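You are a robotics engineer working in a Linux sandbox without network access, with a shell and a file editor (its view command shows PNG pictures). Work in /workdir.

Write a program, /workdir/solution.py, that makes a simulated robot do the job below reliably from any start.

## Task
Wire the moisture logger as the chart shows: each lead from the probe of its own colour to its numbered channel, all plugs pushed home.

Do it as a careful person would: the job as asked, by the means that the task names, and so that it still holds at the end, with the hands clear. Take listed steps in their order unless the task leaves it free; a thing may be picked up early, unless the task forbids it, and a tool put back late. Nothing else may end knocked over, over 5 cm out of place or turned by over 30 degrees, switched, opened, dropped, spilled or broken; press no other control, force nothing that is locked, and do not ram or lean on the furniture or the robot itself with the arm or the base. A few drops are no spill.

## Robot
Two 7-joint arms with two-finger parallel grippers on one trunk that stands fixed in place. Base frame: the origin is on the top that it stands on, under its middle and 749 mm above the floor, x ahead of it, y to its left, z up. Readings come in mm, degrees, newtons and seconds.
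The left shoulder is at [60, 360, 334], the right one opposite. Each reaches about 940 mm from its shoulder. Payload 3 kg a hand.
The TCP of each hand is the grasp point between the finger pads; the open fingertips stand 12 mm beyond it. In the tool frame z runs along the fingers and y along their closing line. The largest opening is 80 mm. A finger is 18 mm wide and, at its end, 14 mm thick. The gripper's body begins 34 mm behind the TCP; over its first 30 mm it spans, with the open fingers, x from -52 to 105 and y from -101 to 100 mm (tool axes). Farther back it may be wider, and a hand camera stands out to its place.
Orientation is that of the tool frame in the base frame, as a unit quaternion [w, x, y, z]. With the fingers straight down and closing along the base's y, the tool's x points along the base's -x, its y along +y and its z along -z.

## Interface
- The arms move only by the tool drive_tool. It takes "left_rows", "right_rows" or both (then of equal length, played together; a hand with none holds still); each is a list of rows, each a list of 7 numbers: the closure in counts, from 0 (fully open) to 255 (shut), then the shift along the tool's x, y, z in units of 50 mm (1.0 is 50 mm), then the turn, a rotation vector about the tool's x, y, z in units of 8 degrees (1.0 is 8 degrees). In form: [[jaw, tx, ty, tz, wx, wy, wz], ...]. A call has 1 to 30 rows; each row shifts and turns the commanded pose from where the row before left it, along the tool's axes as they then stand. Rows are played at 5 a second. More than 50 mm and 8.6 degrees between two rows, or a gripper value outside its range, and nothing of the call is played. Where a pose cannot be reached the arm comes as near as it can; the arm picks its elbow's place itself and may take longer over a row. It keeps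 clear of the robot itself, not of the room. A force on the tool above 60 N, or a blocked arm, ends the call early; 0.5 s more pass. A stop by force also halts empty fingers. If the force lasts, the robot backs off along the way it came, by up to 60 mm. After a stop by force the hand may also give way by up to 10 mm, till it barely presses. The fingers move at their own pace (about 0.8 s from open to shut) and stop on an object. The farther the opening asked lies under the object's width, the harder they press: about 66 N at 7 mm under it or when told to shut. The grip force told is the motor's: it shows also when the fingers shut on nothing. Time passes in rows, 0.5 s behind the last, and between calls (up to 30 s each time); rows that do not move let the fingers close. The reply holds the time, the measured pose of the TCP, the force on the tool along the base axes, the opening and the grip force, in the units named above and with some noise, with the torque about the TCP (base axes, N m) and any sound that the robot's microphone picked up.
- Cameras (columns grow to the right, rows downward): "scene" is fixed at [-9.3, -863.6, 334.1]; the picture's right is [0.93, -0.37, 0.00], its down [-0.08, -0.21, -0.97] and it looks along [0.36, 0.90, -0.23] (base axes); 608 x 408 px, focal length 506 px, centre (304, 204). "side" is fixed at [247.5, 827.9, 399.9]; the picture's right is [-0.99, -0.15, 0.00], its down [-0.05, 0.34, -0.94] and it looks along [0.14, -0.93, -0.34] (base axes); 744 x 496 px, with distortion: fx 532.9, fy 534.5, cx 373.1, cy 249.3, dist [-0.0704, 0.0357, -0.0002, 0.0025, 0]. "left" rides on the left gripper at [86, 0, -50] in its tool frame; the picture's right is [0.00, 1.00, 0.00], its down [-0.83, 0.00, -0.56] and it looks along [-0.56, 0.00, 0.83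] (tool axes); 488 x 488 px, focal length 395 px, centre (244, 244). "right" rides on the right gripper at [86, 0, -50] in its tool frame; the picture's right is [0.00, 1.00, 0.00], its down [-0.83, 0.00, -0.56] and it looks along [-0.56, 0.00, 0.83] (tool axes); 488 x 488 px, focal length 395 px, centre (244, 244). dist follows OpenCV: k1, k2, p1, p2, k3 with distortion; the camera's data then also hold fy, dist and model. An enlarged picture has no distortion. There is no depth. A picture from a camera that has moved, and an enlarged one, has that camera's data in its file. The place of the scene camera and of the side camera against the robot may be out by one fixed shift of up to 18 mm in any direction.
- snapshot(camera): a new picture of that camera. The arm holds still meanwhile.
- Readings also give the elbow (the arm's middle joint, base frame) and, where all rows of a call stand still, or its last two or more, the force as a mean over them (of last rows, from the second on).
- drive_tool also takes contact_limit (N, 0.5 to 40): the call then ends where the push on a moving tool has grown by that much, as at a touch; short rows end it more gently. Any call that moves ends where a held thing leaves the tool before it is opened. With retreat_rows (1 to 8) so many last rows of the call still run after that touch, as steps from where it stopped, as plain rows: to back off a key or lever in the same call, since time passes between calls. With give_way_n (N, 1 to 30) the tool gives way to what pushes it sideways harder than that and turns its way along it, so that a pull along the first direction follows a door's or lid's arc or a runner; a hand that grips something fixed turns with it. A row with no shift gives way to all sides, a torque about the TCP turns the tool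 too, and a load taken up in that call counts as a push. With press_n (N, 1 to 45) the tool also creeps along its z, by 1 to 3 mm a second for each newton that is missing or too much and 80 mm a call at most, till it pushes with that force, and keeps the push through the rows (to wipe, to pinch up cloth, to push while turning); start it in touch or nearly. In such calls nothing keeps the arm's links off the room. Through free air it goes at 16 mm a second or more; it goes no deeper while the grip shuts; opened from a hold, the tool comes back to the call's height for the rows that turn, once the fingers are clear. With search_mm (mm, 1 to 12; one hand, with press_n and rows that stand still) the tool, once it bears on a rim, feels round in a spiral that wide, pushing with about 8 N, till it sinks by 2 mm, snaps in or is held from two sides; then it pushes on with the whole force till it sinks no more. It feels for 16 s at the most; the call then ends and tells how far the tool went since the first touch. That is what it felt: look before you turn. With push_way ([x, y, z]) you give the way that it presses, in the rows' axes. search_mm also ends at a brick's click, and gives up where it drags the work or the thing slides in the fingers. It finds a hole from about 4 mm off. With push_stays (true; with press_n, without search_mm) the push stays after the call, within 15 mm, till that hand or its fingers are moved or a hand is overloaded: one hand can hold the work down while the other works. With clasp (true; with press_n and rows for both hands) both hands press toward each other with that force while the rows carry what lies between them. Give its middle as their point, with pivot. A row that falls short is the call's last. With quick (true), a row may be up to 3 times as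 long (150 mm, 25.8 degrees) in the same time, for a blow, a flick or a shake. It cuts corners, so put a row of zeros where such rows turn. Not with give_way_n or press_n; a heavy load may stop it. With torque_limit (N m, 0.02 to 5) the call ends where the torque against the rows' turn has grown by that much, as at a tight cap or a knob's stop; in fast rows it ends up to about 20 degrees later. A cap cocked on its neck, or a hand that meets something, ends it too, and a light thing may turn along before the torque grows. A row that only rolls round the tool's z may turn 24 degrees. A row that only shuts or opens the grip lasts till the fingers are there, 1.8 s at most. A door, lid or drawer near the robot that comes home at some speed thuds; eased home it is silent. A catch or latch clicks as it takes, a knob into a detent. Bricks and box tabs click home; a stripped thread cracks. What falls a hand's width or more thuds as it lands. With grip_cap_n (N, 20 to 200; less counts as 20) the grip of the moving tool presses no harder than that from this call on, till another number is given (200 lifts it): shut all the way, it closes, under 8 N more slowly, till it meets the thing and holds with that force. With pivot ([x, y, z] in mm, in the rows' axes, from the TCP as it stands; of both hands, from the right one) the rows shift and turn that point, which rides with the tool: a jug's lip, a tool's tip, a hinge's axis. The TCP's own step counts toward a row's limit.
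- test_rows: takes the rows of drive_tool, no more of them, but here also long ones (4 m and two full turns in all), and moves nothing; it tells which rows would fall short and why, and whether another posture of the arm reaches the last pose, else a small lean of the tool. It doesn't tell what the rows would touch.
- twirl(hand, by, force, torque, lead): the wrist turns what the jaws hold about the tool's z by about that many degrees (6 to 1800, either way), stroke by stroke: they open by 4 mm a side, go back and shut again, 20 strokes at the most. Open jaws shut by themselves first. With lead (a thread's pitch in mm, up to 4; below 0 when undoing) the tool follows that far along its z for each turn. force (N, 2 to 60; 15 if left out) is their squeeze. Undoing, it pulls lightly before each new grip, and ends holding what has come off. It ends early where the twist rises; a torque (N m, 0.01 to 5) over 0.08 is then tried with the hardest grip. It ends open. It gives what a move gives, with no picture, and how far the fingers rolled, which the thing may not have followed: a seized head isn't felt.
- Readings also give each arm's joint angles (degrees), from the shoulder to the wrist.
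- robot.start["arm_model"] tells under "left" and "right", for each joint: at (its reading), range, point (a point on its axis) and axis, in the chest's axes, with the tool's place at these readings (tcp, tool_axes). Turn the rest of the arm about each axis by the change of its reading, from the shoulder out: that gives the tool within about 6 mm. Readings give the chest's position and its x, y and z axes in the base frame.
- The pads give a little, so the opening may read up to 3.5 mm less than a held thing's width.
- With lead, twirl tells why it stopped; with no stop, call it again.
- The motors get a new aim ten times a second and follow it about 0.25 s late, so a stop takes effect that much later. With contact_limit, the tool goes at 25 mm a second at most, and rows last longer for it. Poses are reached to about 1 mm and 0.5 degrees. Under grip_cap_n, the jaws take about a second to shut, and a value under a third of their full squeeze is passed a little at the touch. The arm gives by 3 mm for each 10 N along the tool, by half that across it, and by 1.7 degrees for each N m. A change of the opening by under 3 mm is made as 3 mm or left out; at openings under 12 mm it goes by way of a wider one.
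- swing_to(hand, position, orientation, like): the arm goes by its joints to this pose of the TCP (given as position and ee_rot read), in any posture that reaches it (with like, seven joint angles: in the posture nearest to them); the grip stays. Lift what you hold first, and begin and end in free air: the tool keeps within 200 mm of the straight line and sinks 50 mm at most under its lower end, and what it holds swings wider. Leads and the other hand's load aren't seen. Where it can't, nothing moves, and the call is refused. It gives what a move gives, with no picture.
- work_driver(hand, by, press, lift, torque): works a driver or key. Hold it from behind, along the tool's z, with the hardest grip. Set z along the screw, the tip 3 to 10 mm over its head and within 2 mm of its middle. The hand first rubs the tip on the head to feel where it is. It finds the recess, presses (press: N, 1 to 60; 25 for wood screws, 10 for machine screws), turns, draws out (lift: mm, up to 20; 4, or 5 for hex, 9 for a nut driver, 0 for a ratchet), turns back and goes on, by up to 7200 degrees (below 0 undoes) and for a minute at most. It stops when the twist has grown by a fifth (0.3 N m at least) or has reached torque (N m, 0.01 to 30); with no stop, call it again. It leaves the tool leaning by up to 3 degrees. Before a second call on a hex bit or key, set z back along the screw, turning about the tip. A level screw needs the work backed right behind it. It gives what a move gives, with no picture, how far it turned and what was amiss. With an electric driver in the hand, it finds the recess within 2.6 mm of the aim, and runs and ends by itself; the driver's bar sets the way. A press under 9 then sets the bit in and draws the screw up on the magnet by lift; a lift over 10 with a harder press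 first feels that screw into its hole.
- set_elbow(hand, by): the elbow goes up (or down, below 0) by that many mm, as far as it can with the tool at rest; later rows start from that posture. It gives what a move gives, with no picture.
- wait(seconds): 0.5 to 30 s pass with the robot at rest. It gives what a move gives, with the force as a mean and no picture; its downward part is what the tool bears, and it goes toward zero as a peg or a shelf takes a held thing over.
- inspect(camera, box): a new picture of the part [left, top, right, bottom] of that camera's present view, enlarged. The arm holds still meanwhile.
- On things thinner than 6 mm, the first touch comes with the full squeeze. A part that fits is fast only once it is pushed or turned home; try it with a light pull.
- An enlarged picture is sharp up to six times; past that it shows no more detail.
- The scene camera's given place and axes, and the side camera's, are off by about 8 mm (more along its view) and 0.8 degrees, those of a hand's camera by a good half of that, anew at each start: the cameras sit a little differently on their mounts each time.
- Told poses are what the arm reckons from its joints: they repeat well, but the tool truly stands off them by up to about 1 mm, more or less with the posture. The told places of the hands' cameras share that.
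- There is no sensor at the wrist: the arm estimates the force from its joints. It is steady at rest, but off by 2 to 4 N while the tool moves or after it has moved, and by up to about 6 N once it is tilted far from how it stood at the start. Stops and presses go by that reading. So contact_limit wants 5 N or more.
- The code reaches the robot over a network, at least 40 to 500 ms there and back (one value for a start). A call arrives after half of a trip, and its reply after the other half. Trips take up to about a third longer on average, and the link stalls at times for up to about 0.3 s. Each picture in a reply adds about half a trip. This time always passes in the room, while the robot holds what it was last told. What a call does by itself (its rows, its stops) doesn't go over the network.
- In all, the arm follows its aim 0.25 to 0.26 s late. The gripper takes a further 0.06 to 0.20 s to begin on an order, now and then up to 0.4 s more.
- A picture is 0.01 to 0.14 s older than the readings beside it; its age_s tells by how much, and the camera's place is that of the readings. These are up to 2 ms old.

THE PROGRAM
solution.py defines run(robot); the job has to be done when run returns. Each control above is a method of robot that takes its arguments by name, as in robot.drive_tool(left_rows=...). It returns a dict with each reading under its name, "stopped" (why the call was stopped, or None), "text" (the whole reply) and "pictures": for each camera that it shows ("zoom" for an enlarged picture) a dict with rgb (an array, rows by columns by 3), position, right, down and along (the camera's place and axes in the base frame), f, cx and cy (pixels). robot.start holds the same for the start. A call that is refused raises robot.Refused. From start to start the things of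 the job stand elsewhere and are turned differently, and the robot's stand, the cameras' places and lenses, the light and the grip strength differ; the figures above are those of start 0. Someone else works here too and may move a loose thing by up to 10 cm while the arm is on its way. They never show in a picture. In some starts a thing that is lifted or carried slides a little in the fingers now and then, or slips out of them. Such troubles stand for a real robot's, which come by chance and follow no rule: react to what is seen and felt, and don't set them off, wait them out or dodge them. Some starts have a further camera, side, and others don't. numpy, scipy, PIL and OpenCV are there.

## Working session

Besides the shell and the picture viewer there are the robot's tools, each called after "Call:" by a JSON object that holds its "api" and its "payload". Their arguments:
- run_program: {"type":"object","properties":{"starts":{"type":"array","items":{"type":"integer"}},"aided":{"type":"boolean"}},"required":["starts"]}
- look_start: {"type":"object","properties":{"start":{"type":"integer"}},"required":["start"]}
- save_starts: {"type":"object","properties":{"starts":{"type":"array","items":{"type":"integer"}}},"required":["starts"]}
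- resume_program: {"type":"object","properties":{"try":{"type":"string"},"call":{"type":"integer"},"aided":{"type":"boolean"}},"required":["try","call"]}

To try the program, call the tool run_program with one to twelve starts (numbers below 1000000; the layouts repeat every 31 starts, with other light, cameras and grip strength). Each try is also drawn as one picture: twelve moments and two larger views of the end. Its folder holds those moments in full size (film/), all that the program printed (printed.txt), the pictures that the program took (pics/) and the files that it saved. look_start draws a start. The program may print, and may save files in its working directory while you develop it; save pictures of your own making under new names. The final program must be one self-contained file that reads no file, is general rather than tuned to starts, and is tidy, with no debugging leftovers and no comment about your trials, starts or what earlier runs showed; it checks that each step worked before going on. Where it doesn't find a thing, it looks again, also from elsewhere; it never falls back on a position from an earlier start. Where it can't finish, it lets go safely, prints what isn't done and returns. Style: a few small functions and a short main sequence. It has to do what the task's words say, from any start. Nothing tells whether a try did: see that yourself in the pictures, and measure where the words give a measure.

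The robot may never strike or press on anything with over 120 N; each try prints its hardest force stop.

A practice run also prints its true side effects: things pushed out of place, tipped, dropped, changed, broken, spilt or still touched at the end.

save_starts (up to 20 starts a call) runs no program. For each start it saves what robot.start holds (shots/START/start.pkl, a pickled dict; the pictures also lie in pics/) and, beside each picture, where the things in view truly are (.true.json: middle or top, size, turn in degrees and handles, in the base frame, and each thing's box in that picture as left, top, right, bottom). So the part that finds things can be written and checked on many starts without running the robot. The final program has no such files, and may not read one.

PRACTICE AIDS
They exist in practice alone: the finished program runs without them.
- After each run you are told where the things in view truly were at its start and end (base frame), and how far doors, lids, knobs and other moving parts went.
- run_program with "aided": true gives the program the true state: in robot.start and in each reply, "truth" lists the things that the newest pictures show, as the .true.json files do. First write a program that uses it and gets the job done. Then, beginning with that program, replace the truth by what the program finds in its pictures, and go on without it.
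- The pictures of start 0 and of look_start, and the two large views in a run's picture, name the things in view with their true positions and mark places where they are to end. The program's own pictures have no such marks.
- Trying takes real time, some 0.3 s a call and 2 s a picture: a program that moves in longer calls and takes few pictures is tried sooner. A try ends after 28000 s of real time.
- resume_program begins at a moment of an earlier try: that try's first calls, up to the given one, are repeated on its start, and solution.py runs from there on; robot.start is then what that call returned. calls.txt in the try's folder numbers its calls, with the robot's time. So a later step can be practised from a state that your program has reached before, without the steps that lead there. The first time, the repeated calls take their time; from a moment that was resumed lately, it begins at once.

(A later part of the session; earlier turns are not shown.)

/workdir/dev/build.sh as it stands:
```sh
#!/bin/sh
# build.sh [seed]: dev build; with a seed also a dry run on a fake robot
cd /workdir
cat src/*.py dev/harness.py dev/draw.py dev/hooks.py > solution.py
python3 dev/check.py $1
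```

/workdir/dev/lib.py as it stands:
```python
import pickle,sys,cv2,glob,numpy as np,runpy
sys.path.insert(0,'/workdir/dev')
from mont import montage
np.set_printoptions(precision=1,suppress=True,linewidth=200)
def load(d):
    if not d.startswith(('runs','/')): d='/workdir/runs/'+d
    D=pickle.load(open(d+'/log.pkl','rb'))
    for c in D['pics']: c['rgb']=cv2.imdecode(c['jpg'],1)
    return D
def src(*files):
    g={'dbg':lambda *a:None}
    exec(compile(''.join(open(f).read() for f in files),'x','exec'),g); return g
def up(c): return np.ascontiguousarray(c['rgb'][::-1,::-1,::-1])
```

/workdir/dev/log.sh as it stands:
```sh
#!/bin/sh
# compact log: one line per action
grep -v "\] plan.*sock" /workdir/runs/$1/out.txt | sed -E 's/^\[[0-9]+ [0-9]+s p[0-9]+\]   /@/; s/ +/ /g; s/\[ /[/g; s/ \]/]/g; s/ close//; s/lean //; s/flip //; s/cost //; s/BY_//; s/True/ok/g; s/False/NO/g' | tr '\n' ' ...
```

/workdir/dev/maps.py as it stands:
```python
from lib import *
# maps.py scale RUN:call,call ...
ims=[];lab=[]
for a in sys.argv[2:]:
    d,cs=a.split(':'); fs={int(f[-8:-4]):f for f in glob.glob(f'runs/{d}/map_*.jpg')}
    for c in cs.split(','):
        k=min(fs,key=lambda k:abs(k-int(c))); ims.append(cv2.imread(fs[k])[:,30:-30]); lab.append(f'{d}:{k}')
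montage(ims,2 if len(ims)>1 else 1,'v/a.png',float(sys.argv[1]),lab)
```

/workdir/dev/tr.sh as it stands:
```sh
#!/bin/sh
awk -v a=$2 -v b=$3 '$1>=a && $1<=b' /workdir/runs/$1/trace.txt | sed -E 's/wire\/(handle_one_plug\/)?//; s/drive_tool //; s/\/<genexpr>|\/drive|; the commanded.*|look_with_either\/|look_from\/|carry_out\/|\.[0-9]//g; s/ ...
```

```bash
cd /workdir; for r in 032_start131 033_start124; do sh dev/log.sh $r | sed 's/drape 0.000. 0.000. 0.000.//' | cut -c1-260; done
```

```text
[10 1023s p2] plan 3 9 None
[20 1043s p5] plan 3 9 None
[25 1057s p5] ANEW right 24 13.0 (array([-200., -390., 560.]), array([-200., 100., 15.])) press -0.5 [1. -0. -0.] NO laid NO [0.5 -10.4 13.8] 13.0 
[69 1206s p13] 2 10 white (-170,-358,-94) FIRM right -16 0 2.1 -> (-52,-310) sock -310 took [-0.7 0. 1.] 12.6 push [-28.5 -6.4 -1.1] press -1.7 [-0. 0. -0.] NO back from [-53.7 -315.9 57.2] laid ok [0.1 -0.6 0.7] 12.6 
[111 1333s p22] 2 10 white (-176,64,17) SIDES right 0 180 3.0 -> (-335,20) sock 24 took [-0.2 -0.4 4.8] 13.0 laid NO [-0.5 1. 0.1] 13.0 
[145 1427s p30] 2 10 white (-358,8,87) FIRM left 8 180 0.5 -> (-59,24) sock 24 took [0.1 0.1 0.] 12.6 push [-8.7 -0.1 0.4] press -3.2 [-22. 1. 1.] ok 
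[190 1542s p37] 3 9 white (-190,-316,-76) ENDS right 34 180 4.1 -> (-136,-395) sock -310 took [0.1 -0.1 -1.1] 32.8 laid ok [0.1 0.2 0.8] 32.8 
[221 1623s p44] 3 9 white (-176,-404,-101) ENDS right 34 180 3.4 -> (-169,-294) sock -310 took [0.2 -0.9 -1.] 32.8 laid ok [0.7 0.6 1.] 32.8 
[252 1704s p51] 3 9 white (-173,-310,-39) FIRM right -16 0 0.8 -> (-59,-310) sock -310 took [0.4 0. 0.8] 12.6 push [-2.1 -0.7 0.6] press -2.4 [-19. -0. 1.] ok 
[296 1815s p57] END [(yel,[-269,368,7]),(blu,[-199,224,7]),(gre,[-7,220,48]),(red,[-219,94,7]),(whi,[-7,23,48]),(gre,[-7,-72,48]),(yel,[-293,-167,7]),(blu,[-257,-308,7]),(whi,[-6,-310,48]),(red,[-199,-407,7])]
real 760 s, cpu 27 s
[10 885s p2] plan 3 8 None
[20 901s p5] plan 3 8 None
[26 915s p5] ANEW left 72 12.6 (array([-200., 150., 560.]), array([-200., -340., 15.])) press -1.0 [3. -2. 0.] NO laid NO [0.2 1.3 1.7] 12.6 
[70 1046s p13] 2 9 red (-199,-340,-93) FIRM left 16 0 0.9 -> (-64,72) sock 72 took [1.2 0.2 -0.1] 12.6 push [-11.1 -0.2 0.3] press -3.1 [-18. 1. 2.] ok 
[113 1153s p20] 3 9 red (-170,142,92) ENDS right 0 0 2.5 -> (-335,0) sock 400 took [0.9 -0.3 1.6] 32.8 laid ok [0.4 0.7 0.7] 32.8 
[146 1232s p27] 3 9 red (-343,1,120) FIRM left 8 180 0.9 -> (-59,400) sock 400 took [-0.6 0.2 0.3] 12.6 back from [-64.5 398.1 93.1] laid NO [276.3 386.1 1.8] 12.4 
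[181 1326s p36] 3 9 red (-63,396,51) ENDS left 0 180 3.1 -> (-275,60) sock 400 took [0.2 0.2 1.7] 32.8 laid ok [1.7 -2.1 0.2] 32.8 
[212 1409s p43] 3 9 red (-279,-18,-45) SIDES left 0 0 2.9 -> (-320,-80) sock 400 took [0.1 -0.9 4.3] 12.6 laid ok [-0.3 0. 1.4] 12.6 
[243 1482s p50] 3 9 red (-320,-79,-48) FIRM left -16 0 0.8 -> (-59,400) sock 400 took [0.3 -0.6 0.2] 12.4 push [-11.2 -0.2 -1.] press -2.4 [-22. -0. 3.] ok 
[290 1600s p56] END [(red,[-7,400,48]),(yel,[-288,257,7]),(gre,[-6,220,48]),(whi,[-287,163,7]),(blu,[-221,162,7]),(red,[-6,72,48]),(gre,[-7,-72,48]),(yel,[-275,-271,7]),(whi,[-99,-324,7]),(blu,[-166,-369,7])]
real 730 s, cpu 21 s
```

```bash
cd /workdir; python3 dev/maps.py 0.55 032_start131:69,111,190 033_start124:70,113,146,181,212; grep -h "lay_down" runs/032_start131/trace.txt runs/033_start124/trace.txt | grep -E "stopped|reach" | sed -E 's/<module>.wire_lead.//; s/joint=[^ ]*//' | cut -c1-300
```

```text
44 1152.5 drive_tool right lay_out_anew/lay_down/move/<genexpr>/drive posit=[283.7,-15.6,21.6] ft_fo=[-0.5,-1.0,2.7] grip_=13.0  stopped in row 4 (right hand): the force on the tool changed by as much as was asked; the commanded pose now lies on the row's line, as far along as the tool got
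45 1153.9 drive_tool right lay_out_anew/lay_down/move/<genexpr>/drive posit=[283.9,-15.9,21.6] ft_fo=[-0.6,-1.9,0.8] grip_=13.0  stopped in row 2 (right hand): the force on the tool changed by as much as was asked; the commanded pose now lies on the row's line, as far along as the tool got
121 1371.2 drive_tool right handle_one_plug/carry_out/lay_down/move/<genexpr>/drive posit=[153.0,-93.2,66.8] ft_fo=[-1.6,-2.4,1.4] grip_=13.0  right hand out of reach, approached as far as the arm can: row 13 (row 13: joint 4 at its end (1 is at the shoulder); short by 16.0 mm and 0.0 degrees)
45 997.7 drive_tool left lay_out_anew/lay_down/move/<genexpr>/drive posit=[329.3,-338.3,14.3] ft_fo=[1.1,-1.0,1.4] grip_=12.6  stopped in row 2 (left hand): the force on the tool changed by as much as was asked; the commanded pose now lies on the row's line, as far along as the tool got
158 1277.1 drive_tool left handle_one_plug/carry_out/lay_down/move/<genexpr>/drive posit=[376.2,395.9,83.7] ft_fo=[-1.0,0.1,1.4] grip_=12.4  left hand out of reach, approached as far as the arm can: row 3 (row 3: joint 4 at its end (1 is at the shoulder); short by 22.0 mm and 4.0 degrees)
159 1282.3 drive_tool left handle_one_plug/carry_out/lay_down/move/<genexpr>/drive posit=[376.1,395.7,6.5] ft_fo=[-1.9,-0.9,-0.8] grip_=12.4  stopped in row 8 (left hand): the force on the tool changed by as much as was asked; the commanded pose now lies on the row's line, as far along as the tool g
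```

View /workdir/v/a.png

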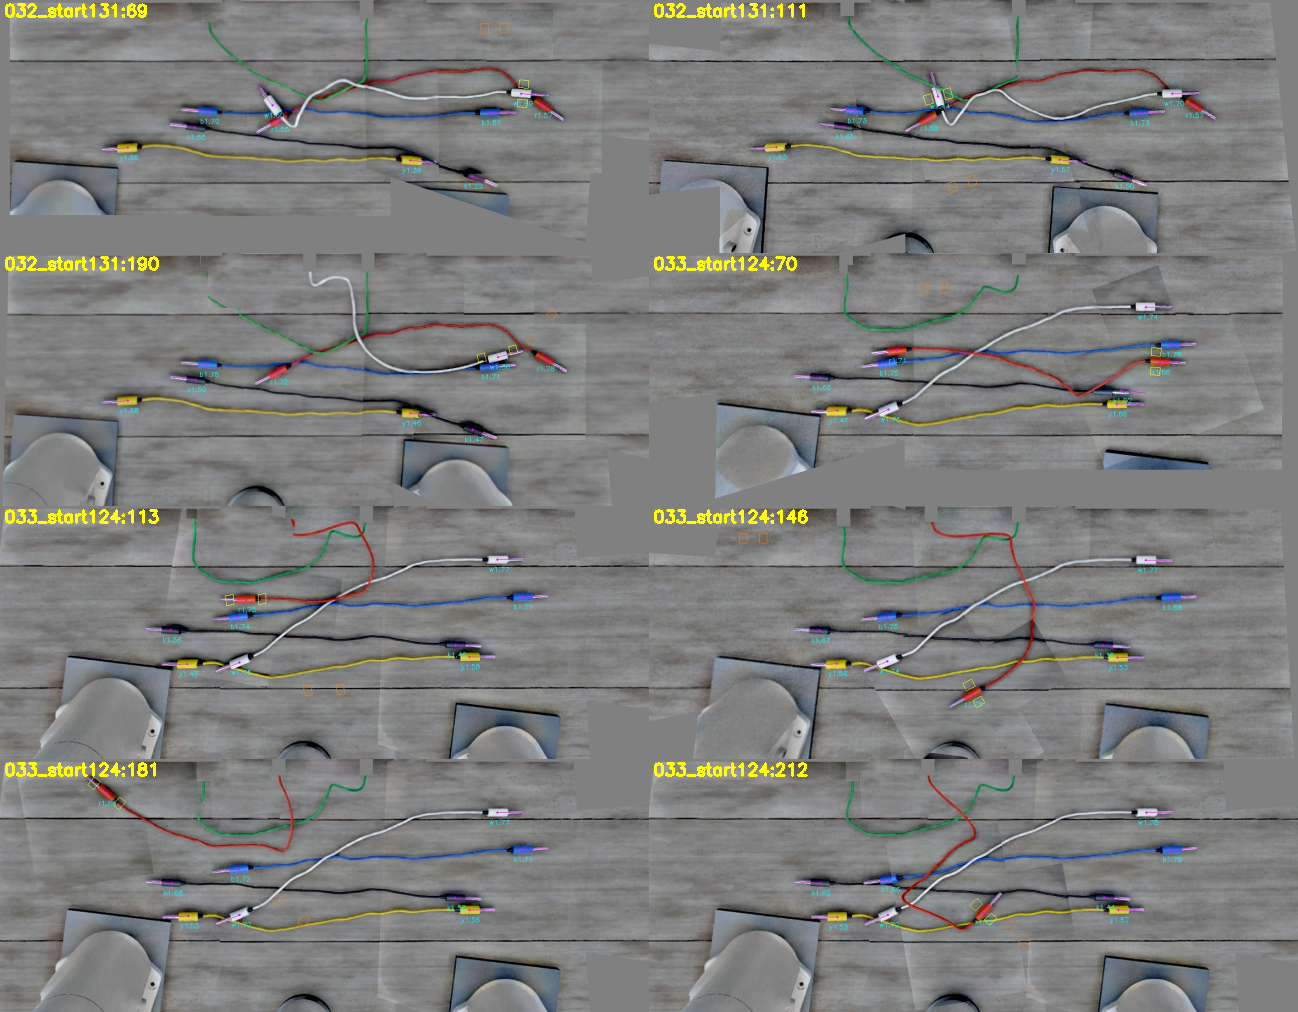

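```bash
cd /workdir; grep -E "out of reach|blocked|own body|60 N" runs/033_*/trace.txt runs/031_*/trace.txt | grep -v test_rows | grep -E "carry_out|is_home" | sed -E 's/runs.//; s/.trace.txt//; s/ drive_tool//; s/\S*carry_out.//; s/.<genexpr>.drive//; s/ft_fo.*joint=/ /; s/(left|right) hand out of reach, approached as far as the arm can//; s/\(1 is at the shoulder\)//; s/\.[0-9]//g' | cut -c1-200 | head -40; sh dev/tr.sh 033_start124 147 157 150 | sed 's/<module>.wire_lead.handle_one_plug.//'
```

```text
033_start124:156 1273 left move posit=[374,409,84]  [14,-0,-29,173,-21,-1,-164] : row 20 (row 20: joint 4 at its end ; short by 8 mm and 1 degrees)
033_start124:158 1277 left lay_down/move posit=[376,395,83]  [20,0,-20,173,23,-2,-192] : row 3 (row 3: joint 4 at its end ; short by 22 mm and 4 degrees)
031_start124:1408 3248 right let_go/rise/move posit=[281,270,83]  [87,40,-13,102,-42,39,-66] : row 2 (row 2: the arm would meet the other arm; short by 38 mm and 0 degrees)
031_start124:1409 3249 right let_go/rise/move posit=[281,270,83]  [87,40,-13,102,-42,39,-66] : row 1 (row 1: the arm would meet the other arm; short by 13 mm and 0 degrees)
031_start124:1410 3250 right let_go/rise/move posit=[281,270,83]  [87,40,-13,102,-42,39,-66] : row 1 (row 1: the arm would meet the other arm; short by 12 mm and 0 degrees)
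031_start124:1411 3251 right let_go/rise/move posit=[281,270,83]  [87,40,-13,102,-42,39,-66] : row 1 (row 1: the arm would meet the other arm; short by 12 mm and 0 degrees)
031_start124:1660 3717 right let_go/rise/move posit=[286,287,83]  [88,42,-14,98,-40,38,-70] : row 2 (row 2: the arm would meet the other arm; short by 38 mm and 0 degrees)
031_start124:1661 3718 right let_go/rise/move posit=[286,287,83]  [88,42,-14,98,-40,38,-70] : row 1 (row 1: the arm would meet the other arm; short by 13 mm and 0 degrees)
031_start124:1662 3719 right let_go/rise/move posit=[286,287,83]  [88,42,-14,98,-40,38,-70] : row 1 (row 1: the arm would meet the other arm; short by 12 mm and 0 degrees)
031_start124:1663 3720 right let_go/rise/move posit=[286,287,83]  [88,42,-14,98,-40,38,-70] : row 1 (row 1: the arm would meet the other arm; short by 12 mm and 0 degrees)
031_start125:483 1133 left lay_down/move posit=[147,92,64]  [-31,-4,115,173,38,5,-78] : row 12 (row 12: joint 4 at its end ; short by 16 mm and 0 degrees)
031_start127:889 1801 left take/move posit=[190,-30,11]  [71,23,0,150,0,5,-26] stops so far: 1, the hardest at 60 N stopped in row 6 (left hand): the force on the tool passed its limit at 60 N (the re
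031_start127:890 1802 left take/set_fingers/drive posit=[190,-30,11]  [71,23,0,150,0,5,-26] stops so far: 1, the hardest at 60 N
031_start127:892 1803 left move posit=[190,-29,17]  [71,22,0,151,0,6,-26] stops so far: 1, the hardest at 60 N
031_start127:893 1821 left move posit=[412,193,53]  [34,13,-7,156,8,10,-158] stops so far: 1, the hardest at 60 N
031_start127:894 1823 left push_home/drive posit=[412,193,53]  [34,13,-7,156,8,10,-158] stops so far: 1, the hardest at 60 N
031_start127:895 1828 left push_home/enter/drive posit=[440,194,52]  [32,15,-6,151,8,13,-160] the left tool went since the first touch: [7, 0, 0] stops so far: 1, the hardest at 60 N stopped in row 2 
031_start127:896 1830 left push_home/press/bear/drive posit=[440,194,52]  [32,15,-6,151,8,13,-159] stops so far: 1, the hardest at 60 N
031_start127:897 1831 left push_home/press/bear/drive posit=[440,194,52]  [32,15,-7,151,7,13,-159] stops so far: 1, the hardest at 60 N
031_start127:898 1833 left push_home/press/bear/drive posit=[442,194,52]  [32,15,-6,151,7,13,-159] stops so far: 1, the hardest at 60 N
031_start127:899 1835 left push_home/press/bear/drive posit=[444,194,52]  [31,15,-6,150,7,14,-160] stops so far: 1, the hardest at 60 N
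031_start127:900 1836 left push_home/press/bear/drive posit=[447,194,52]  [31,16,-6,150,7,14,-160] stops so far: 1, the hardest at 60 N
031_start127:901 1838 left push_home/press/bear/drive posit=[449,194,52]  [31,16,-6,150,7,14,-160] heard: snap stops so far: 1, the hardest at 60 N
031_start127:902 1840 left push_home/press/bear/drive posit=[451,194,52]  [31,16,-6,149,7,15,-160] stops so far: 1, the hardest at 60 N
031_start127:903 1841 left push_home/press/bear/drive posit=[451,194,52]  [31,16,-6,149,7,14,-160] stops so far: 1, the hardest at 60 N
031_start127:904 1843 left push_home/press/bear/drive posit=[451,194,52]  [31,16,-6,149,7,14,-160] stops so far: 1, the hardest at 60 N
031_start127:905 1845 left push_home/press/bear/drive posit=[451,194,52]  [31,16,-6,149,8,14,-160] stops so far: 1, the hardest at 60 N
031_start127:906 1847 left let_go/set_fingers/drive posit=[451,194,52]  [31,16,-6,149,8,14,-160] stops so far: 1, the hardest at 60 N
031_start127:907 1849 left let_go/move posit=[451,194,82]  [31,10,-7,151,5,18,-158] stops so far: 1, the hardest at 60 N
031_start127:908 1850 left let_go/set_fingers/drive posit=[451,194,81]  [31,11,-7,151,5,18,-158] stops so far: 1, the hardest at 60 N
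031_start127:909 1861 left let_go/rise/move posit=[451,193,340]  [30,-21,-7,139,-2,61,-151] stops so far: 1, the hardest at 60 N
031_start127:910 1862 left let_go/is_draped/<genexpr>/picture/set_fingers/drive posit=[451,193,340]  [30,-21,-7,139,-2,61,-151] stops so far: 1, the hardest at 60 N
031_start127:912 1864 left let_go/is_draped/<genexpr>/picture/set_fingers/drive posit=[451,193,340]  [30,-21,-7,139,-2,61,-151] stops so far: 1, the hardest at 60 N
031_start127:936 1908 left take/move posit=[186,-257,95]  [63,31,14,116,13,22,-63] stops so far: 1, the hardest at 60 N
031_start127:937 1911 left take/move posit=[188,-258,25]  [63,41,14,114,12,15,-63] stops so far: 1, the hardest at 60 N
031_start127:938 1913 left take/move posit=[187,-257,13]  [63,42,14,113,11,15,-64] stops so far: 1, the hardest at 60 N
031_start127:939 1914 left take/set_fingers/drive posit=[186,-257,13]  [63,42,14,113,11,15,-64] stops so far: 1, the hardest at 60 N
031_start127:941 1915 left move posit=[187,-257,18]  [63,42,14,113,11,15,-63] stops so far: 1, the hardest at 60 N
031_start127:942 1929 left lay_down/move posit=[266,-120,14]  [96,35,-20,135,28,-0,20] stops so far: 1, the hardest at 60 N
031_start127:943 1930 left let_go/set_fingers/drive posit=[266,-120,15]  [96,35,-20,135,28,-0,20] stops so far: 1, the hardest at 60 N
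147 1235 left get_ready/approach/swing/rise/move posit=[173,-54,331] ft_fo=[-1,1,1] grip_=79 joint=[67,0,2,116,9,95
148 1236 swing_to left get_ready/approach/swing/swing_once posit=[148,-20,331] ft_fo=[-0,-0,-0] grip_=79 joint=[73,
149 1236 test_rows left get_ready/can_move  every row is in reach
150 1239 left take/move posit=[148,-22,86] ft_fo=[-0,2,1] grip_=21 joint=[71,7,5,152,5,27,18]
151 1242 left take/move posit=[148,-22,16] ft_fo=[-0,0,0] grip_=21 joint=[73,20,3,150,7,16,16]
152 1244 left take/move posit=[147,-20,4] ft_fo=[0,1,2] grip_=21 joint=[73,23,3,149,7,14,16] stopped in row 6 (left
153 1246 left take/set_fingers posit=[147,-20,4] ft_fo=[0,1,2] grip_=12 joint=[73,23,3,149,7,14,16]
154 1246 snapshot None take/dbg_snap  pic 28
155 1247 left move posit=[148,-21,10] ft_fo=[0,0,1] grip_=12 joint=[72,22,3,149,7,15,16]
156 1273 left move posit=[374,409,84] ft_fo=[-2,-2,-1] grip_=12 joint=[14,-0,-29,173,-21,-1,-164] left hand out of 
157 1273 snapshot None dbg_snap  pic 29
```

```bash
cd /workdir; grep -E "out of reach|blocked|own body|passed its limit" runs/031_*/trace.txt runs/029_*/trace.txt | grep -v test_rows | grep -E "carry_out|is_home" | grep -v "rise/" | sed -E 's/runs.//; s/.trace.txt//; s/ drive_tool//; s/\S*carry_out.//; s/.<genexpr>.drive//; s/ft_fo.*joint=/ /; s/(left|right) hand out of reach, approached as far as the arm can//; s/\(1 is at the shoulder\)//; s/\.[0-9]//g; s/stops so far[^N]*N//' | cut -c1-170 | head -14; sh dev/tr.sh 031_start127 887 889 130; sh dev/log.sh 031_start124 | grep -o "red ([^)]*) FIRM.*back from [^]]*]" | sed -E 's/FIRM.*back/back/' | head -5
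```

```text
031_start125:483 1133 left lay_down/move posit=[147,92,64]  [-31,-4,115,173,38,5,-78] : row 12 (row 12: joint 4 at its end ; short by 16 mm and 0 degrees)
031_start127:889 1801 left take/move posit=[190,-30,11]  [71,23,0,150,0,5,-26]  stopped in row 6 (left hand): the force on the tool passed its limit at 60 N (the readings
031_start130:121 162 left lay_down/move posit=[340,158,88]  [-5,3,31,161,-93,9,119] : row 12 (row 12: joint 7 at its end ; short by 20 mm and 0 degrees)
031_start130:610 1197 left take/set_fingers/drive posit=[252,22,21]  [59,19,1,155,0,4,-59]  stopped in row 1 (left hand): the force on the tool passed its limit at 60 N (
031_start131:718 1748 left lay_down/move posit=[320,243,75]  [88,-5,-75,173,-34,8,-54] : row 19 (row 19: joint 4 at its end ; short by 30 mm and 0 degrees)
031_start131:719 1749 left lay_down/move posit=[320,243,75]  [88,-5,-75,173,-34,8,-54] : row 1 (row 1: joint 4 at its end ; short by 10 mm and 0 degrees)
031_start131:722 1770 left lay_down/move posit=[238,-87,83]  [163,-98,-93,133,-98,93,25] : row 14 (row 14: joint 1, 2 at its end ; short by 18 mm and 0 degrees)
031_start131:723 1774 left lay_down/move posit=[238,-86,15]  [163,-98,-102,131,-105,86,24] : row 8 (row 8: joint 1, 2 at its end ; short by 10 mm and 0 degrees)
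031_start134:415 928 left lay_down/move posit=[137,77,70]  [162,-1,-93,173,-16,6,-36] : row 12 (row 12: joint 1, 4 at its end ; short by 22 mm and 0 degrees)
031_start134:416 929 left lay_down/move posit=[137,77,70]  [162,-2,-93,173,-16,6,-36] : row 1 (row 1: joint 1, 4 at its end ; short by 9 mm and 0 degrees)
031_start150:971 1932 right wire/is_home/move posit=[430,-418,118]  [53,-3,-64,169,0,-3,-192] : row 1 (row 1: the arm can't take that pose from this posture; short by 32 
029_start26:963 2176 right wire/is_home/move posit=[430,-420,118]  [50,-3,-60,169,0,-3,-192] : row 1 (row 1: the arm can't take that pose from this posture; short by 33 m
029_start27:443 861 right take/move posit=[326,-238,70]  [104,-1,-84,173,-15,6,-41] : row 2 (row 2: joint 4 at its end ; short by 17 mm and 0 degrees)
029_start27:1103 2330 left lay_down/move posit=[164,83,73]  [128,-1,-62,173,-8,6,-61] : row 17 (row 17: joint 4 at its end ; short by 26 mm and 0 degrees)
887 1795 left wire_lead/handle_one_plug/take/move posit=[191,-29,94] ft_fo=[-0,-1,-0] grip_=20 joint=[69,7,1,153,-0,19,-25]
888 1798 left wire_lead/handle_one_plug/take/move posit=[191,-29,24] ft_fo=[-0,-1,-1] grip_=20 joint=[71,20,-0,151,0,7,-26]
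889 1801 left wire_lead/handle_one_plug/take/move posit=[190,-30,11] ft_fo=[-0,-2,-0] grip_=20 joint=[71,23,0,150,0,5,-26]  stoppe
red (-210,24,70) back from [-64.6 312.2 93.8]
red (-250,50,41) back from [-63.3 308.9 93.1]
red (-255,55,32) back from [-63. 311.2 93.9]
red (-270,80,37) back from [-64.5 311.2 93.1]
red (-273,87,37) back from [-62.8 314.2 94.1]
```

```bash
cd /workdir; timeout 100 sh dev/build.sh; cp -r src dev/src_034
```

```text
unused ['os']
```

Call:
{"api": "run_program", "payload": {"starts": [129,133,135,136,137,138,139,140,141,142,143,145], "aided": true}}

```text
start 129: the program ran to its end; ended at 2604 s after 1275 calls; force stops 0; side effects: none; picture: runs/034_start129/film.png
truly, at the start (base frame, mm): red lead middle [448.0, -112.0, 1.0]; red plug middle [461.0, 156.0, 5.0], turned 0.0 degrees; red plug middle [445.0, -379.0, 5.0], turned -177.0 degrees; yellow lead middle [194.0, 95.0, 1.0]; yellow plug middle [244.0, 337.0, 5.0], turned -153.0 degrees; green lead middle [418.0, 5.0, 1.0]; green plug middle [474.0, 258.0, 5.0], turned 149.0 degrees; green plug middle [409.0, -262.0, 5.0], turned -4.0 degrees; blue lead middle [298.0, -4.0, 1.0]; blue plug middle [345.0, 242.0, 5.0], turned 142.0 degrees; blue plug middle [253.0, -256.0, 5.0], turned -33.0 degrees; white lead middle [347.0, -103.0, 1.0]; white plug middle [325.0, 157.0, 5.0], turned 18.0 degrees; white plug middle [340.0, -363.0, 5.0], turned -158.0 degrees; black lead middle [267.0, 126.0, 2.0]; black plug middle [348.0, 367.0, 6.0], turned 158.0 degrees
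truly, at the end (base frame, mm): red lead middle [370.0, 208.0, 18.0]; red plug middle [495.0, 362.0, 47.0], turned -96.0 degrees; red plug middle [476.0, 35.0, 46.0], turned -94.0 degrees; yellow lead middle [366.0, 116.0, 22.0]; yellow plug middle [490.0, 272.0, 46.0], turned 85.0 degrees; yellow plug middle [471.0, -61.0, 47.0], turned -94.0 degrees; green lead middle [361.0, 58.0, 19.0]; green plug middle [485.0, 183.0, 46.0], turned 87.0 degrees; green plug middle [468.0, -109.0, 47.0], turned -92.0 degrees; blue lead middle [358.0, -80.0, 21.0]; blue plug middle [479.0, 83.0, 46.0], turned -92.0 degrees; blue plug middle [460.0, -257.0, 46.0], turned -104.0 degrees; white lead middle [348.0, -172.0, 21.0]; white plug middle [474.0, -13.0, 46.0], turned -93.0 degrees; white plug middle [455.0, -347.0, 46.0], turned -93.0 degrees; black lead middle [336.0, -294.0, 20.0]

start 133: the program ran to its end; ended at 3046 s after 1313 calls; force stops 0; side effects: none; picture: runs/034_start133/film.png
truly, at the start (base frame, mm): red lead middle [434.0, 48.0, -3.0]; red plug middle [383.0, 299.0, 2.0], turned 34.0 degrees; red plug middle [411.0, -212.0, 2.0], turned 165.0 degrees; yellow lead middle [216.0, 6.0, -3.0]; yellow plug middle [203.0, 272.0, 2.0], turned -171.0 degrees; yellow plug middle [187.0, -259.0, 2.0], turned -14.0 degrees; green lead middle [423.0, -85.0, -1.0]; green plug middle [406.0, 168.0, 2.0], turned 19.0 degrees; green plug middle [379.0, -344.0, 2.0], turned 177.0 degrees; blue lead middle [340.0, -154.0, -2.0]; blue plug middle [300.0, 106.0, 2.0], turned -159.0 degrees; blue plug middle [315.0, -418.0, 2.0], turned -10.0 degrees; white lead middle [345.0, -108.0, -3.0]; white plug middle [345.0, 152.0, 2.0], turned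 -2.0 degrees; white plug middle [269.0, -358.0, 2.0], turned 152.0 degrees; black lead middle [265.0, 36.0, -3.0]
truly, at the end (base frame, mm): red lead middle [361.0, 173.0, 14.0]; red plug middle [475.0, 324.0, 43.0], turned -89.0 degrees; red plug middle [465.0, -3.0, 43.0], turned -94.0 degrees; yellow lead middle [351.0, 71.0, 19.0]; yellow plug middle [472.0, 234.0, 43.0], turned 84.0 degrees; yellow plug middle [462.0, -100.0, 43.0], turned -92.0 degrees; green lead middle [342.0, 2.0, 13.0]; green plug middle [469.0, 144.0, 43.0], turned -50.0 degrees; green plug middle [460.0, -148.0, 43.0], turned -92.0 degrees; blue lead middle [349.0, -122.0, 19.0]; blue plug middle [466.0, 44.0, 43.0], turned 89.0 degrees; blue plug middle [455.0, -295.0, 43.0], turned 88.0 degrees; white lead middle [355.0, -215.0, 17.0]; white plug middle [463.0, -52.0, 43.0], turned -91.0 degrees; white plug middle [453.0, -385.0, 43.0], turned 88.0 degrees; black lead middle [371.0, -318.0, 15.0]

start 135: the program ran to its end; ended at 3402 s after 1536 calls; force stops 0; side effects: none; picture: runs/034_start135/film.png
truly, at the start (base frame, mm): red lead middle [401.0, -17.0, -1.0]; red plug middle [406.0, 251.0, 3.0], turned -1.0 degrees; red plug middle [395.0, -285.0, 3.0], turned 178.0 degrees; yellow lead middle [180.0, -10.0, 0.0]; yellow plug middle [303.0, 208.0, 3.0], turned 177.0 degrees; yellow plug middle [157.0, -257.0, 3.0], turned 26.0 degrees; green lead middle [422.0, -132.0, -1.0]; green plug middle [435.0, 135.0, 3.0], turned -175.0 degrees; green plug middle [379.0, -395.0, 3.0], turned -13.0 degrees; blue lead middle [316.0, -140.0, 0.0]; blue plug middle [307.0, 99.0, 3.0], turned -132.0 degrees; blue plug middle [270.0, -395.0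, 3.0], turned 6.0 degrees; white lead middle [340.0, -54.0, -1.0]; white plug middle [350.0, 214.0, 3.0], turned -2.0 degrees; white plug middle [329.0, -322.0, 3.0], turned 177.0 degrees; black lead middle [193.0, -81.0, -1.0]
truly, at the end (base frame, mm): red lead middle [343.0, 88.0, 17.0]; red plug middle [458.0, 261.0, 44.0], turned -92.0 degrees; red plug middle [447.0, -67.0, 44.0], turned -92.0 degrees; yellow lead middle [337.0, 13.0, 18.0]; yellow plug middle [455.0, 171.0, 44.0], turned 88.0 degrees; yellow plug middle [444.0, -163.0, 44.0], turned 88.0 degrees; green lead middle [347.0, -32.0, 27.0]; green plug middle [452.0, 81.0, 44.0], turned 88.0 degrees; green plug middle [443.0, -211.0, 44.0], turned -92.0 degrees; blue lead middle [333.0, -185.0, 18.0]; blue plug middle [449.0, -19.0, 44.0], turned 89.0 degrees; blue plug middle [438.0, -359.0, 44.0], turned 88.0 degrees; white lead middle [355.0, -275.0, 24.0]; white plug middle [446.0, -115.0, 44.0], turned 87.0 degrees; white plug middle [435.0, -449.0, 44.0], turned 88.0 degrees; black lead middle [312.0, -397.0, 14.0]

start 136: the program ran to its end; ended at 2431 s after 1205 calls; force stops 0; side effects: none; picture: runs/034_start136/film.png
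truly, at the start (base frame, mm): red lead middle [339.0, -1.0, 2.0]; red plug middle [305.0, 265.0, 6.0], turned 6.0 degrees; red plug middle [332.0, -263.0, 6.0], turned 156.0 degrees; yellow lead middle [229.0, -11.0, 2.0]; yellow plug middle [182.0, 248.0, 6.0], turned -167.0 degrees; yellow plug middle [158.0, -232.0, 6.0], turned -65.0 degrees; green lead middle [423.0, 13.0, 3.0]; green plug middle [411.0, 266.0, 6.0], turned -148.0 degrees; green plug middle [436.0, -231.0, 6.0], turned 5.0 degrees; blue lead middle [277.0, 29.0, 3.0]; blue plug middle [232.0, 274.0, 6.0], turned -137.0 degrees; blue plug middle [308.0, -229.0, 6.0], turned 15.0 degrees; white lead middle [336.0, 19.0, 3.0]; white plug middle [367.0, 264.0, 6.0], turned -28.0 degrees; white plug middle [397.0, -232.0, 6.0], turned -174.0 degrees; black lead middle [247.0, -57.0, 2.0]
truly, at the end (base frame, mm): red lead middle [340.0, 238.0, 22.0]; red plug middle [433.0, 410.0, 47.0], turned 96.0 degrees; red plug middle [468.0, 84.0, 47.0], turned 95.0 degrees; yellow lead middle [348.0, 142.0, 21.0]; yellow plug middle [442.0, 320.0, 47.0], turned 96.0 degrees; yellow plug middle [479.0, -11.0, 47.0], turned -76.0 degrees; green lead middle [361.0, 59.0, 19.0]; green plug middle [452.0, 231.0, 47.0], turned 97.0 degrees; green plug middle [484.0, -59.0, 47.0], turned 97.0 degrees; blue lead middle [377.0, -51.0, 26.0]; blue plug middle [463.0, 132.0, 47.0], turned 96.0 degrees; blue plug middle [500.0, -206.0, 47.0], turned 94.0 degrees; white lead middle [378.0, -132.0, 22.0]; white plug middle [474.0, 36.0, 47.0], turned -83.0 degrees; white plug middle [510.0, -296.0, 47.0], turned -84.0 degrees; black lead middle [378.0, -256.0, 22.0]

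start 137: the program ran to its end; ended at 2924 s after 1286 calls; force stops 0; side effects: none; picture: runs/034_start137/film.png
truly, at the start (base frame, mm): red lead middle [346.0, -56.0, 0.0]; red plug middle [324.0, 209.0, 3.0], turned -2.0 degrees; red plug middle [355.0, -319.0, 3.0], turned 164.0 degrees; yellow lead middle [142.0, -19.0, -2.0]; yellow plug middle [167.0, 245.0, 3.0], turned 157.0 degrees; yellow plug middle [151.0, -287.0, 3.0], turned 2.0 degrees; green lead middle [437.0, 16.0, -1.0]; green plug middle [414.0, 269.0, 3.0], turned -153.0 degrees; green plug middle [346.0, -229.0, 3.0], turned -31.0 degrees; blue lead middle [244.0, -150.0, -2.0]; blue plug middle [247.0, 115.0, 3.0], turned -176.0 degrees; blue plug middle [191.0, -408.0, 3.0], turned -25.0 degrees; white lead middle [397.0, -98.0, -2.0]; white plug middle [374.0, 163.0, 3.0], turned -165.0 degrees; white plug middle [440.0, -361.0, 3.0], turned 17.0 degrees; black lead middle [244.0, -12.0, -1.0]
truly, at the end (base frame, mm): red lead middle [356.0, 177.0, 16.0]; red plug middle [480.0, 333.0, 44.0], turned 88.0 degrees; red plug middle [463.0, 6.0, 44.0], turned -93.0 degrees; yellow lead middle [351.0, 80.0, 18.0]; yellow plug middle [476.0, 243.0, 44.0], turned 83.0 degrees; yellow plug middle [459.0, -90.0, 44.0], turned -94.0 degrees; green lead middle [346.0, 0.0, 14.0]; green plug middle [471.0, 153.0, 44.0], turned 87.0 degrees; green plug middle [456.0, -138.0, 44.0], turned 87.0 degrees; blue lead middle [348.0, -118.0, 21.0]; blue plug middle [466.0, 54.0, 44.0], turned 81.0 degrees; blue plug middle [449.0, -286.0, 44.0], turned 88.0 degrees; white lead middle [364.0, -190.0, 18.0]; white plug middle [461.0, -42.0, 44.0], turned 89.0 degrees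; white plug middle [444.0, -376.0, 44.0], turned -93.0 degrees; black lead middle [319.0, -319.0, 16.0]

start 138: the program ran to its end; ended at 3298 s after 2202 calls; force stops 0; side effects: none; picture: runs/034_start138/film.png
truly, at the start (base frame, mm): red lead middle [367.0, 62.0, -7.0]; red plug middle [372.0, 326.0, -3.0], turned 7.0 degrees; red plug middle [335.0, -203.0, -3.0], turned 170.0 degrees; yellow lead middle [275.0, 79.0, -6.0]; yellow plug middle [225.0, 316.0, -3.0], turned -132.0 degrees; yellow plug middle [230.0, -181.0, -3.0], turned -3.0 degrees; green lead middle [417.0, -67.0, -7.0]; green plug middle [467.0, 183.0, -3.0], turned -159.0 degrees; green plug middle [405.0, -318.0, -3.0], turned 26.0 degrees; blue lead middle [305.0, 62.0, -7.0]; blue plug middle [337.0, 323.0, -3.0], turned 176.0 degrees; blue plug middle [295.0, -194.0, -3.0], turned 18.0 degrees; white lead middle [374.0, -82.0, -7.0]; white plug middle [399.0, 185.0, -3.0], turned -5.0 degrees; white plug middle [347.0, -348.0, -3.0], turned 174.0 degrees; black lead middle [246.0, -14.0, -6.0]
truly, at the end (base frame, mm): red lead middle [430.0, 160.0, 26.0]; red plug middle [513.0, 360.0, 38.0], turned 87.0 degrees; red plug middle [493.0, 33.0, 39.0], turned -50.0 degrees; yellow lead middle [386.0, 91.0, 24.0]; yellow plug middle [507.0, 270.0, 38.0], turned 85.0 degrees; yellow plug middle [487.0, -63.0, 38.0], turned 89.0 degrees; green lead middle [414.0, 35.0, 15.0]; green plug middle [484.0, -111.0, 38.0], turned 89.0 degrees; green plug middle [502.0, 180.0, 38.0], turned -94.0 degrees; blue lead middle [375.0, -85.0, 11.0]; blue plug middle [496.0, 80.0, 38.0], turned -92.0 degrees; blue plug middle [476.0, -259.0, 38.0], turned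 89.0 degrees; white lead middle [390.0, -144.0, 21.0]; white plug middle [490.0, -15.0, 38.0], turned -94.0 degrees; white plug middle [470.0, -349.0, 38.0], turned -95.0 degrees; black lead middle [367.0, -233.0, 19.0]

start 139: the program ran to its end; ended at 2822 s after 1421 calls; force stops 1, the hardest at 60 N; side effects: none; picture: runs/034_start139/film.png
truly, at the start (base frame, mm): red lead middle [407.0, -183.0, 4.0]; red plug middle [489.0, 71.0, 7.0], turned 163.0 degrees; red plug middle [348.0, -444.0, 7.0], turned -15.0 degrees; yellow lead middle [211.0, -148.0, 2.0]; yellow plug middle [208.0, 120.0, 7.0], turned -180.0 degrees; yellow plug middle [216.0, -416.0, 7.0], turned 1.0 degrees; green lead middle [451.0, -62.0, 2.0]; green plug middle [479.0, 197.0, 7.0], turned 172.0 degrees; green plug middle [506.0, -318.0, 7.0], turned 16.0 degrees; blue lead middle [308.0, -62.0, 2.0]; blue plug middle [352.0, 195.0, 7.0], turned 177.0 degrees; blue plug middle [338.0, -318.0, 7.0], turned 6.0 degrees; white lead middle [419.0, -170.0, 2.0]; white plug middle [386.0, 96.0, 7.0], turned 7.0 degrees; white plug middle [451.0, -436.0, 7.0], turned -174.0 degrees; black lead middle [240.0, -40.0, 3.0]
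truly, at the end (base frame, mm): red lead middle [372.0, 147.0, 21.0]; red plug middle [475.0, 319.0, 48.0], turned 94.0 degrees; red plug middle [500.0, -8.0, 48.0], turned 92.0 degrees; yellow lead middle [380.0, 55.0, 24.0]; yellow plug middle [482.0, 229.0, 48.0], turned -38.0 degrees; yellow plug middle [508.0, -103.0, 48.0], turned -85.0 degrees; green lead middle [381.0, -14.0, 17.0]; green plug middle [489.0, 140.0, 48.0], turned 94.0 degrees; green plug middle [511.0, -151.0, 48.0], turned 94.0 degrees; blue lead middle [398.0, -138.0, 22.0]; blue plug middle [496.0, 40.0, 48.0], turned 93.0 degrees; blue plug middle [523.0, -299.0, 48.0], turned 92.0 degrees; white lead middle [405.0, -224.0, 19.0]; white plug middle [504.0, -56.0, 48.0], turned 93.0 degrees; white plug middle [530.0, -389.0, 48.0], turned 96.0 degrees; black lead middle [400.0, -352.0, 25.0]

start 140: the program ran to its end; ended at 2973 s after 1467 calls; force stops 0; side effects: none; picture: runs/034_start140/film.png
truly, at the start (base frame, mm): red lead middle [315.0, 32.0, -7.0]; red plug middle [322.0, 294.0, -3.0], turned 12.0 degrees; red plug middle [296.0, -228.0, -3.0], turned -166.0 degrees; yellow lead middle [219.0, -85.0, -7.0]; yellow plug middle [192.0, 182.0, -3.0], turned -174.0 degrees; yellow plug middle [251.0, -351.0, -3.0], turned 7.0 degrees; green lead middle [437.0, -6.0, -7.0]; green plug middle [431.0, 258.0, -3.0], turned -171.0 degrees; green plug middle [426.0, -271.0, -3.0], turned 6.0 degrees; blue lead middle [278.0, -5.0, -7.0]; blue plug middle [304.0, 256.0, -3.0], turned -173.0 degrees; blue plug middle [274.0, -264.0, -3.0], turned 11.0 degrees; white lead middle [360.0, -5.0, -7.0]; white plug middle [355.0, 263.0, -3.0], turned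 0.0 degrees; white plug middle [351.0, -273.0, -3.0], turned 179.0 degrees; black lead middle [221.0, -18.0, -6.0]
truly, at the end (base frame, mm): red lead middle [365.0, 242.0, 11.0]; red plug middle [481.0, 419.0, 39.0], turned -92.0 degrees; red plug middle [469.0, 91.0, 38.0], turned 89.0 degrees; yellow lead middle [409.0, 119.0, 39.0]; yellow plug middle [478.0, 328.0, 39.0], turned 88.0 degrees; yellow plug middle [466.0, -5.0, 38.0], turned 92.0 degrees; green lead middle [368.0, 117.0, 8.0]; green plug middle [475.0, 239.0, 38.0], turned 89.0 degrees; green plug middle [464.0, -53.0, 38.0], turned 90.0 degrees; blue lead middle [352.0, -28.0, 12.0]; blue plug middle [471.0, 139.0, 38.0], turned 85.0 degrees; blue plug middle [459.0, -201.0, 38.0], turned -93.0 degrees; white lead middle [356.0, -115.0, 6.0]; white plug middle [467.0, 43.0, 38.0], turned -88.0 degrees; white plug middle [455.0, -291.0, 38.0], turned -93.0 degrees; black lead middle [403.0, -186.0, 35.0]

start 141: the program ran to its end; ended at 2875 s after 1229 calls; force stops 0; side effects: none; picture: runs/034_start141/film.png
truly, at the start (base frame, mm): red lead middle [281.0, -85.0, -2.0]; red plug middle [341.0, 151.0, 2.0], turned -62.0 degrees; red plug middle [377.0, -321.0, 2.0], turned -126.0 degrees; yellow lead middle [189.0, 13.0, -3.0]; yellow plug middle [197.0, 271.0, 2.0], turned 177.0 degrees; yellow plug middle [180.0, -251.0, 2.0], turned 17.0 degrees; green lead middle [472.0, -116.0, -3.0]; green plug middle [445.0, 142.0, 2.0], turned -156.0 degrees; green plug middle [470.0, -380.0, 2.0], turned 10.0 degrees; blue lead middle [313.0, -64.0, -3.0]; blue plug middle [294.0, 203.0, 2.0], turned -176.0 degrees; blue plug middle [335.0, -331.0, 2.0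], turned 5.0 degrees; white lead middle [423.0, 53.0, -3.0]; white plug middle [436.0, 316.0, 2.0], turned -14.0 degrees; white plug middle [374.0, -196.0, 2.0], turned 144.0 degrees; black lead middle [232.0, -114.0, -2.0]
truly, at the end (base frame, mm): red lead middle [367.0, 173.0, 15.0]; red plug middle [470.0, 349.0, 43.0], turned -87.0 degrees; red plug middle [495.0, 22.0, 43.0], turned -88.0 degrees; yellow lead middle [375.0, 86.0, 18.0]; yellow plug middle [477.0, 259.0, 43.0], turned 87.0 degrees; yellow plug middle [502.0, -74.0, 43.0], turned 97.0 degrees; green lead middle [411.0, -8.0, 14.0]; green plug middle [484.0, 170.0, 43.0], turned -85.0 degrees; green plug middle [506.0, -122.0, 43.0], turned 92.0 degrees; blue lead middle [392.0, -109.0, 21.0]; blue plug middle [491.0, 70.0, 43.0], turned 96.0 degrees; blue plug middle [517.0, -269.0, 43.0], turned -76.0 degrees; white lead middle [399.0, -196.0, 21.0]; white plug middle [499.0, -26.0, 43.0], turned -84.0 degrees; white plug middle [524.0, -359.0, 43.0], turned 95.0 degrees; black lead middle [393.0, -316.0, 17.0]

start 142: the program ran to its end; ended at 3560 s after 1714 calls; force stops 2, the hardest at 60 N; side effects: none; picture: runs/034_start142/film.png
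truly, at the start (base frame, mm): red lead middle [367.0, -118.0, -1.0]; red plug middle [387.0, 146.0, 2.0], turned -14.0 degrees; red plug middle [376.0, -384.0, 2.0], turned -178.0 degrees; yellow lead middle [198.0, 27.0, -3.0]; yellow plug middle [170.0, 257.0, 2.0], turned -140.0 degrees; yellow plug middle [185.0, -202.0, 2.0], turned 39.0 degrees; green lead middle [455.0, 110.0, -3.0]; green plug middle [512.0, 339.0, 2.0], turned 142.0 degrees; green plug middle [474.0, -145.0, 2.0], turned -12.0 degrees; blue lead middle [340.0, 92.0, -1.0]; blue plug middle [307.0, 355.0, 2.0], turned -178.0 degrees; blue plug middle [316.0, -165.0, 2.0], turned -51.0 degrees; white lead middle [377.0, -23.0, -3.0]; white plug middle [405.0, 243.0, 2.0], turned -5.0 degrees; white plug middle [352.0, -288.0, 2.0], turned -177.0 degrees; black lead middle [287.0, 114.0, -3.0]
truly, at the end (base frame, mm): red lead middle [435.0, 204.0, 14.0]; red plug middle [528.0, 400.0, 42.0], turned 88.0 degrees; red plug middle [506.0, 73.0, 43.0], turned 86.0 degrees; yellow lead middle [398.0, 152.0, 16.0]; yellow plug middle [522.0, 310.0, 43.0], turned 84.0 degrees; yellow plug middle [500.0, -23.0, 43.0], turned 86.0 degrees; green lead middle [402.0, 93.0, 13.0]; green plug middle [516.0, 220.0, 43.0], turned -94.0 degrees; green plug middle [497.0, -71.0, 43.0], turned -96.0 degrees; blue lead middle [407.0, -33.0, 20.0]; blue plug middle [509.0, 120.0, 43.0], turned 58.0 degrees; blue plug middle [487.0, -219.0, 43.0], turned -94.0 degrees; white lead middle [423.0, -100.0, 20.0]; white plug middle [503.0, 25.0, 43.0], turned -94.0 degrees; white plug middle [480.0, -308.0, 42.0], turned 86.0 degrees; black lead middle [356.0, -248.0, 17.0]

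start 143: the program ran to its end; ended at 3250 s after 1616 calls; force stops 1, the hardest at 60 N; side effects: none; picture: runs/034_start143/film.png
truly, at the start (base frame, mm): red lead middle [329.0, -166.0, 2.0]; red plug middle [352.0, 92.0, 7.0], turned 8.0 degrees; red plug middle [306.0, -431.0, 7.0], turned 173.0 degrees; yellow lead middle [107.0, -55.0, 2.0]; yellow plug middle [208.0, 173.0, 7.0], turned -36.0 degrees; yellow plug middle [175.0, -274.0, 7.0], turned -129.0 degrees; green lead middle [435.0, -98.0, 2.0]; green plug middle [451.0, 160.0, 7.0], turned -167.0 degrees; green plug middle [371.0, -352.0, 7.0], turned -4.0 degrees; blue lead middle [257.0, -270.0, 2.0]; blue plug middle [295.0, -5.0, 7.0], turned 167.0 degrees; blue plug middle [198.0, -527.0, 7.0], turned -27.0 degrees; white lead middle [352.0, -240.0, 2.0]; white plug middle [397.0, 20.0, 7.0], turned -16.0 degrees; white plug middle [322.0, -505.0, 7.0], turned 168.0 degrees; black lead middle [190.0, -139.0, 2.0]
truly, at the end (base frame, mm): red lead middle [378.0, 72.0, 21.0]; red plug middle [497.0, 219.0, 48.0], turned -91.0 degrees; red plug middle [475.0, -108.0, 48.0], turned 85.0 degrees; yellow lead middle [363.0, -33.0, 23.0]; yellow plug middle [491.0, 129.0, 48.0], turned -88.0 degrees; yellow plug middle [468.0, -204.0, 48.0], turned -94.0 degrees; green lead middle [353.0, -102.0, 17.0]; green plug middle [485.0, 39.0, 48.0], turned 83.0 degrees; green plug middle [465.0, -252.0, 48.0], turned 86.0 degrees; blue lead middle [357.0, -230.0, 30.0]; blue plug middle [478.0, -60.0, 48.0], turned 85.0 degrees; blue plug middle [455.0, -400.0, 48.0], turned 86.0 degrees; white lead middle [347.0, -304.0, 21.0]; white plug middle [471.0, -156.0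, 48.0], turned -88.0 degrees; white plug middle [449.0, -489.0, 48.0], turned -95.0 degrees; black lead middle [352.0, -423.0, 20.0]

start 145: the program ran to its end; ended at 3379 s after 1507 calls; force stops 0; side effects: none; picture: runs/034_start145/film.png
truly, at the start (base frame, mm): red lead middle [313.0, -45.0, -6.0]; red plug middle [371.0, 213.0, -2.0], turned -31.0 degrees; red plug middle [330.0, -308.0, -2.0], turned -160.0 degrees; yellow lead middle [246.0, 89.0, -6.0]; yellow plug middle [261.0, 356.0, -2.0], turned 176.0 degrees; yellow plug middle [231.0, -179.0, -2.0], turned -3.0 degrees; green lead middle [454.0, -75.0, -6.0]; green plug middle [493.0, 182.0, -2.0], turned 157.0 degrees; green plug middle [433.0, -334.0, -2.0], turned -25.0 degrees; blue lead middle [299.0, -47.0, -6.0]; blue plug middle [322.0, 220.0, -2.0], turned 175.0 degrees; blue plug middle [277.0, -314.0, -2.0], turned -4.0 degrees; white lead middle [396.0, 64.0, -6.0]; white plug middle [500.0, 300.0, -2.0], turned -25.0 degrees; white plug middle [381.0, -168.0, -2.0], turned -146.0 degrees; black lead middle [277.0, -38.0, -6.0]
truly, at the end (base frame, mm): red lead middle [398.0, 199.0, 12.0]; red plug middle [529.0, 353.0, 39.0], turned -95.0 degrees; red plug middle [501.0, 26.0, 39.0], turned -95.0 degrees; yellow lead middle [392.0, 107.0, 16.0]; yellow plug middle [521.0, 263.0, 39.0], turned 84.0 degrees; yellow plug middle [493.0, -70.0, 39.0], turned -89.0 degrees; green lead middle [379.0, 29.0, 9.0]; green plug middle [514.0, 173.0, 39.0], turned 84.0 degrees; green plug middle [489.0, -118.0, 39.0], turned -93.0 degrees; blue lead middle [377.0, -87.0, 16.0]; blue plug middle [505.0, 74.0, 39.0], turned 83.0 degrees; blue plug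 middle [476.0, -265.0, 39.0], turned 85.0 degrees; white lead middle [371.0, -192.0, 12.0]; white plug middle [497.0, -22.0, 39.0], turned -95.0 degrees; white plug middle [468.0, -355.0, 39.0], turned -95.0 degrees; black lead middle [366.0, -317.0, 18.0]
```

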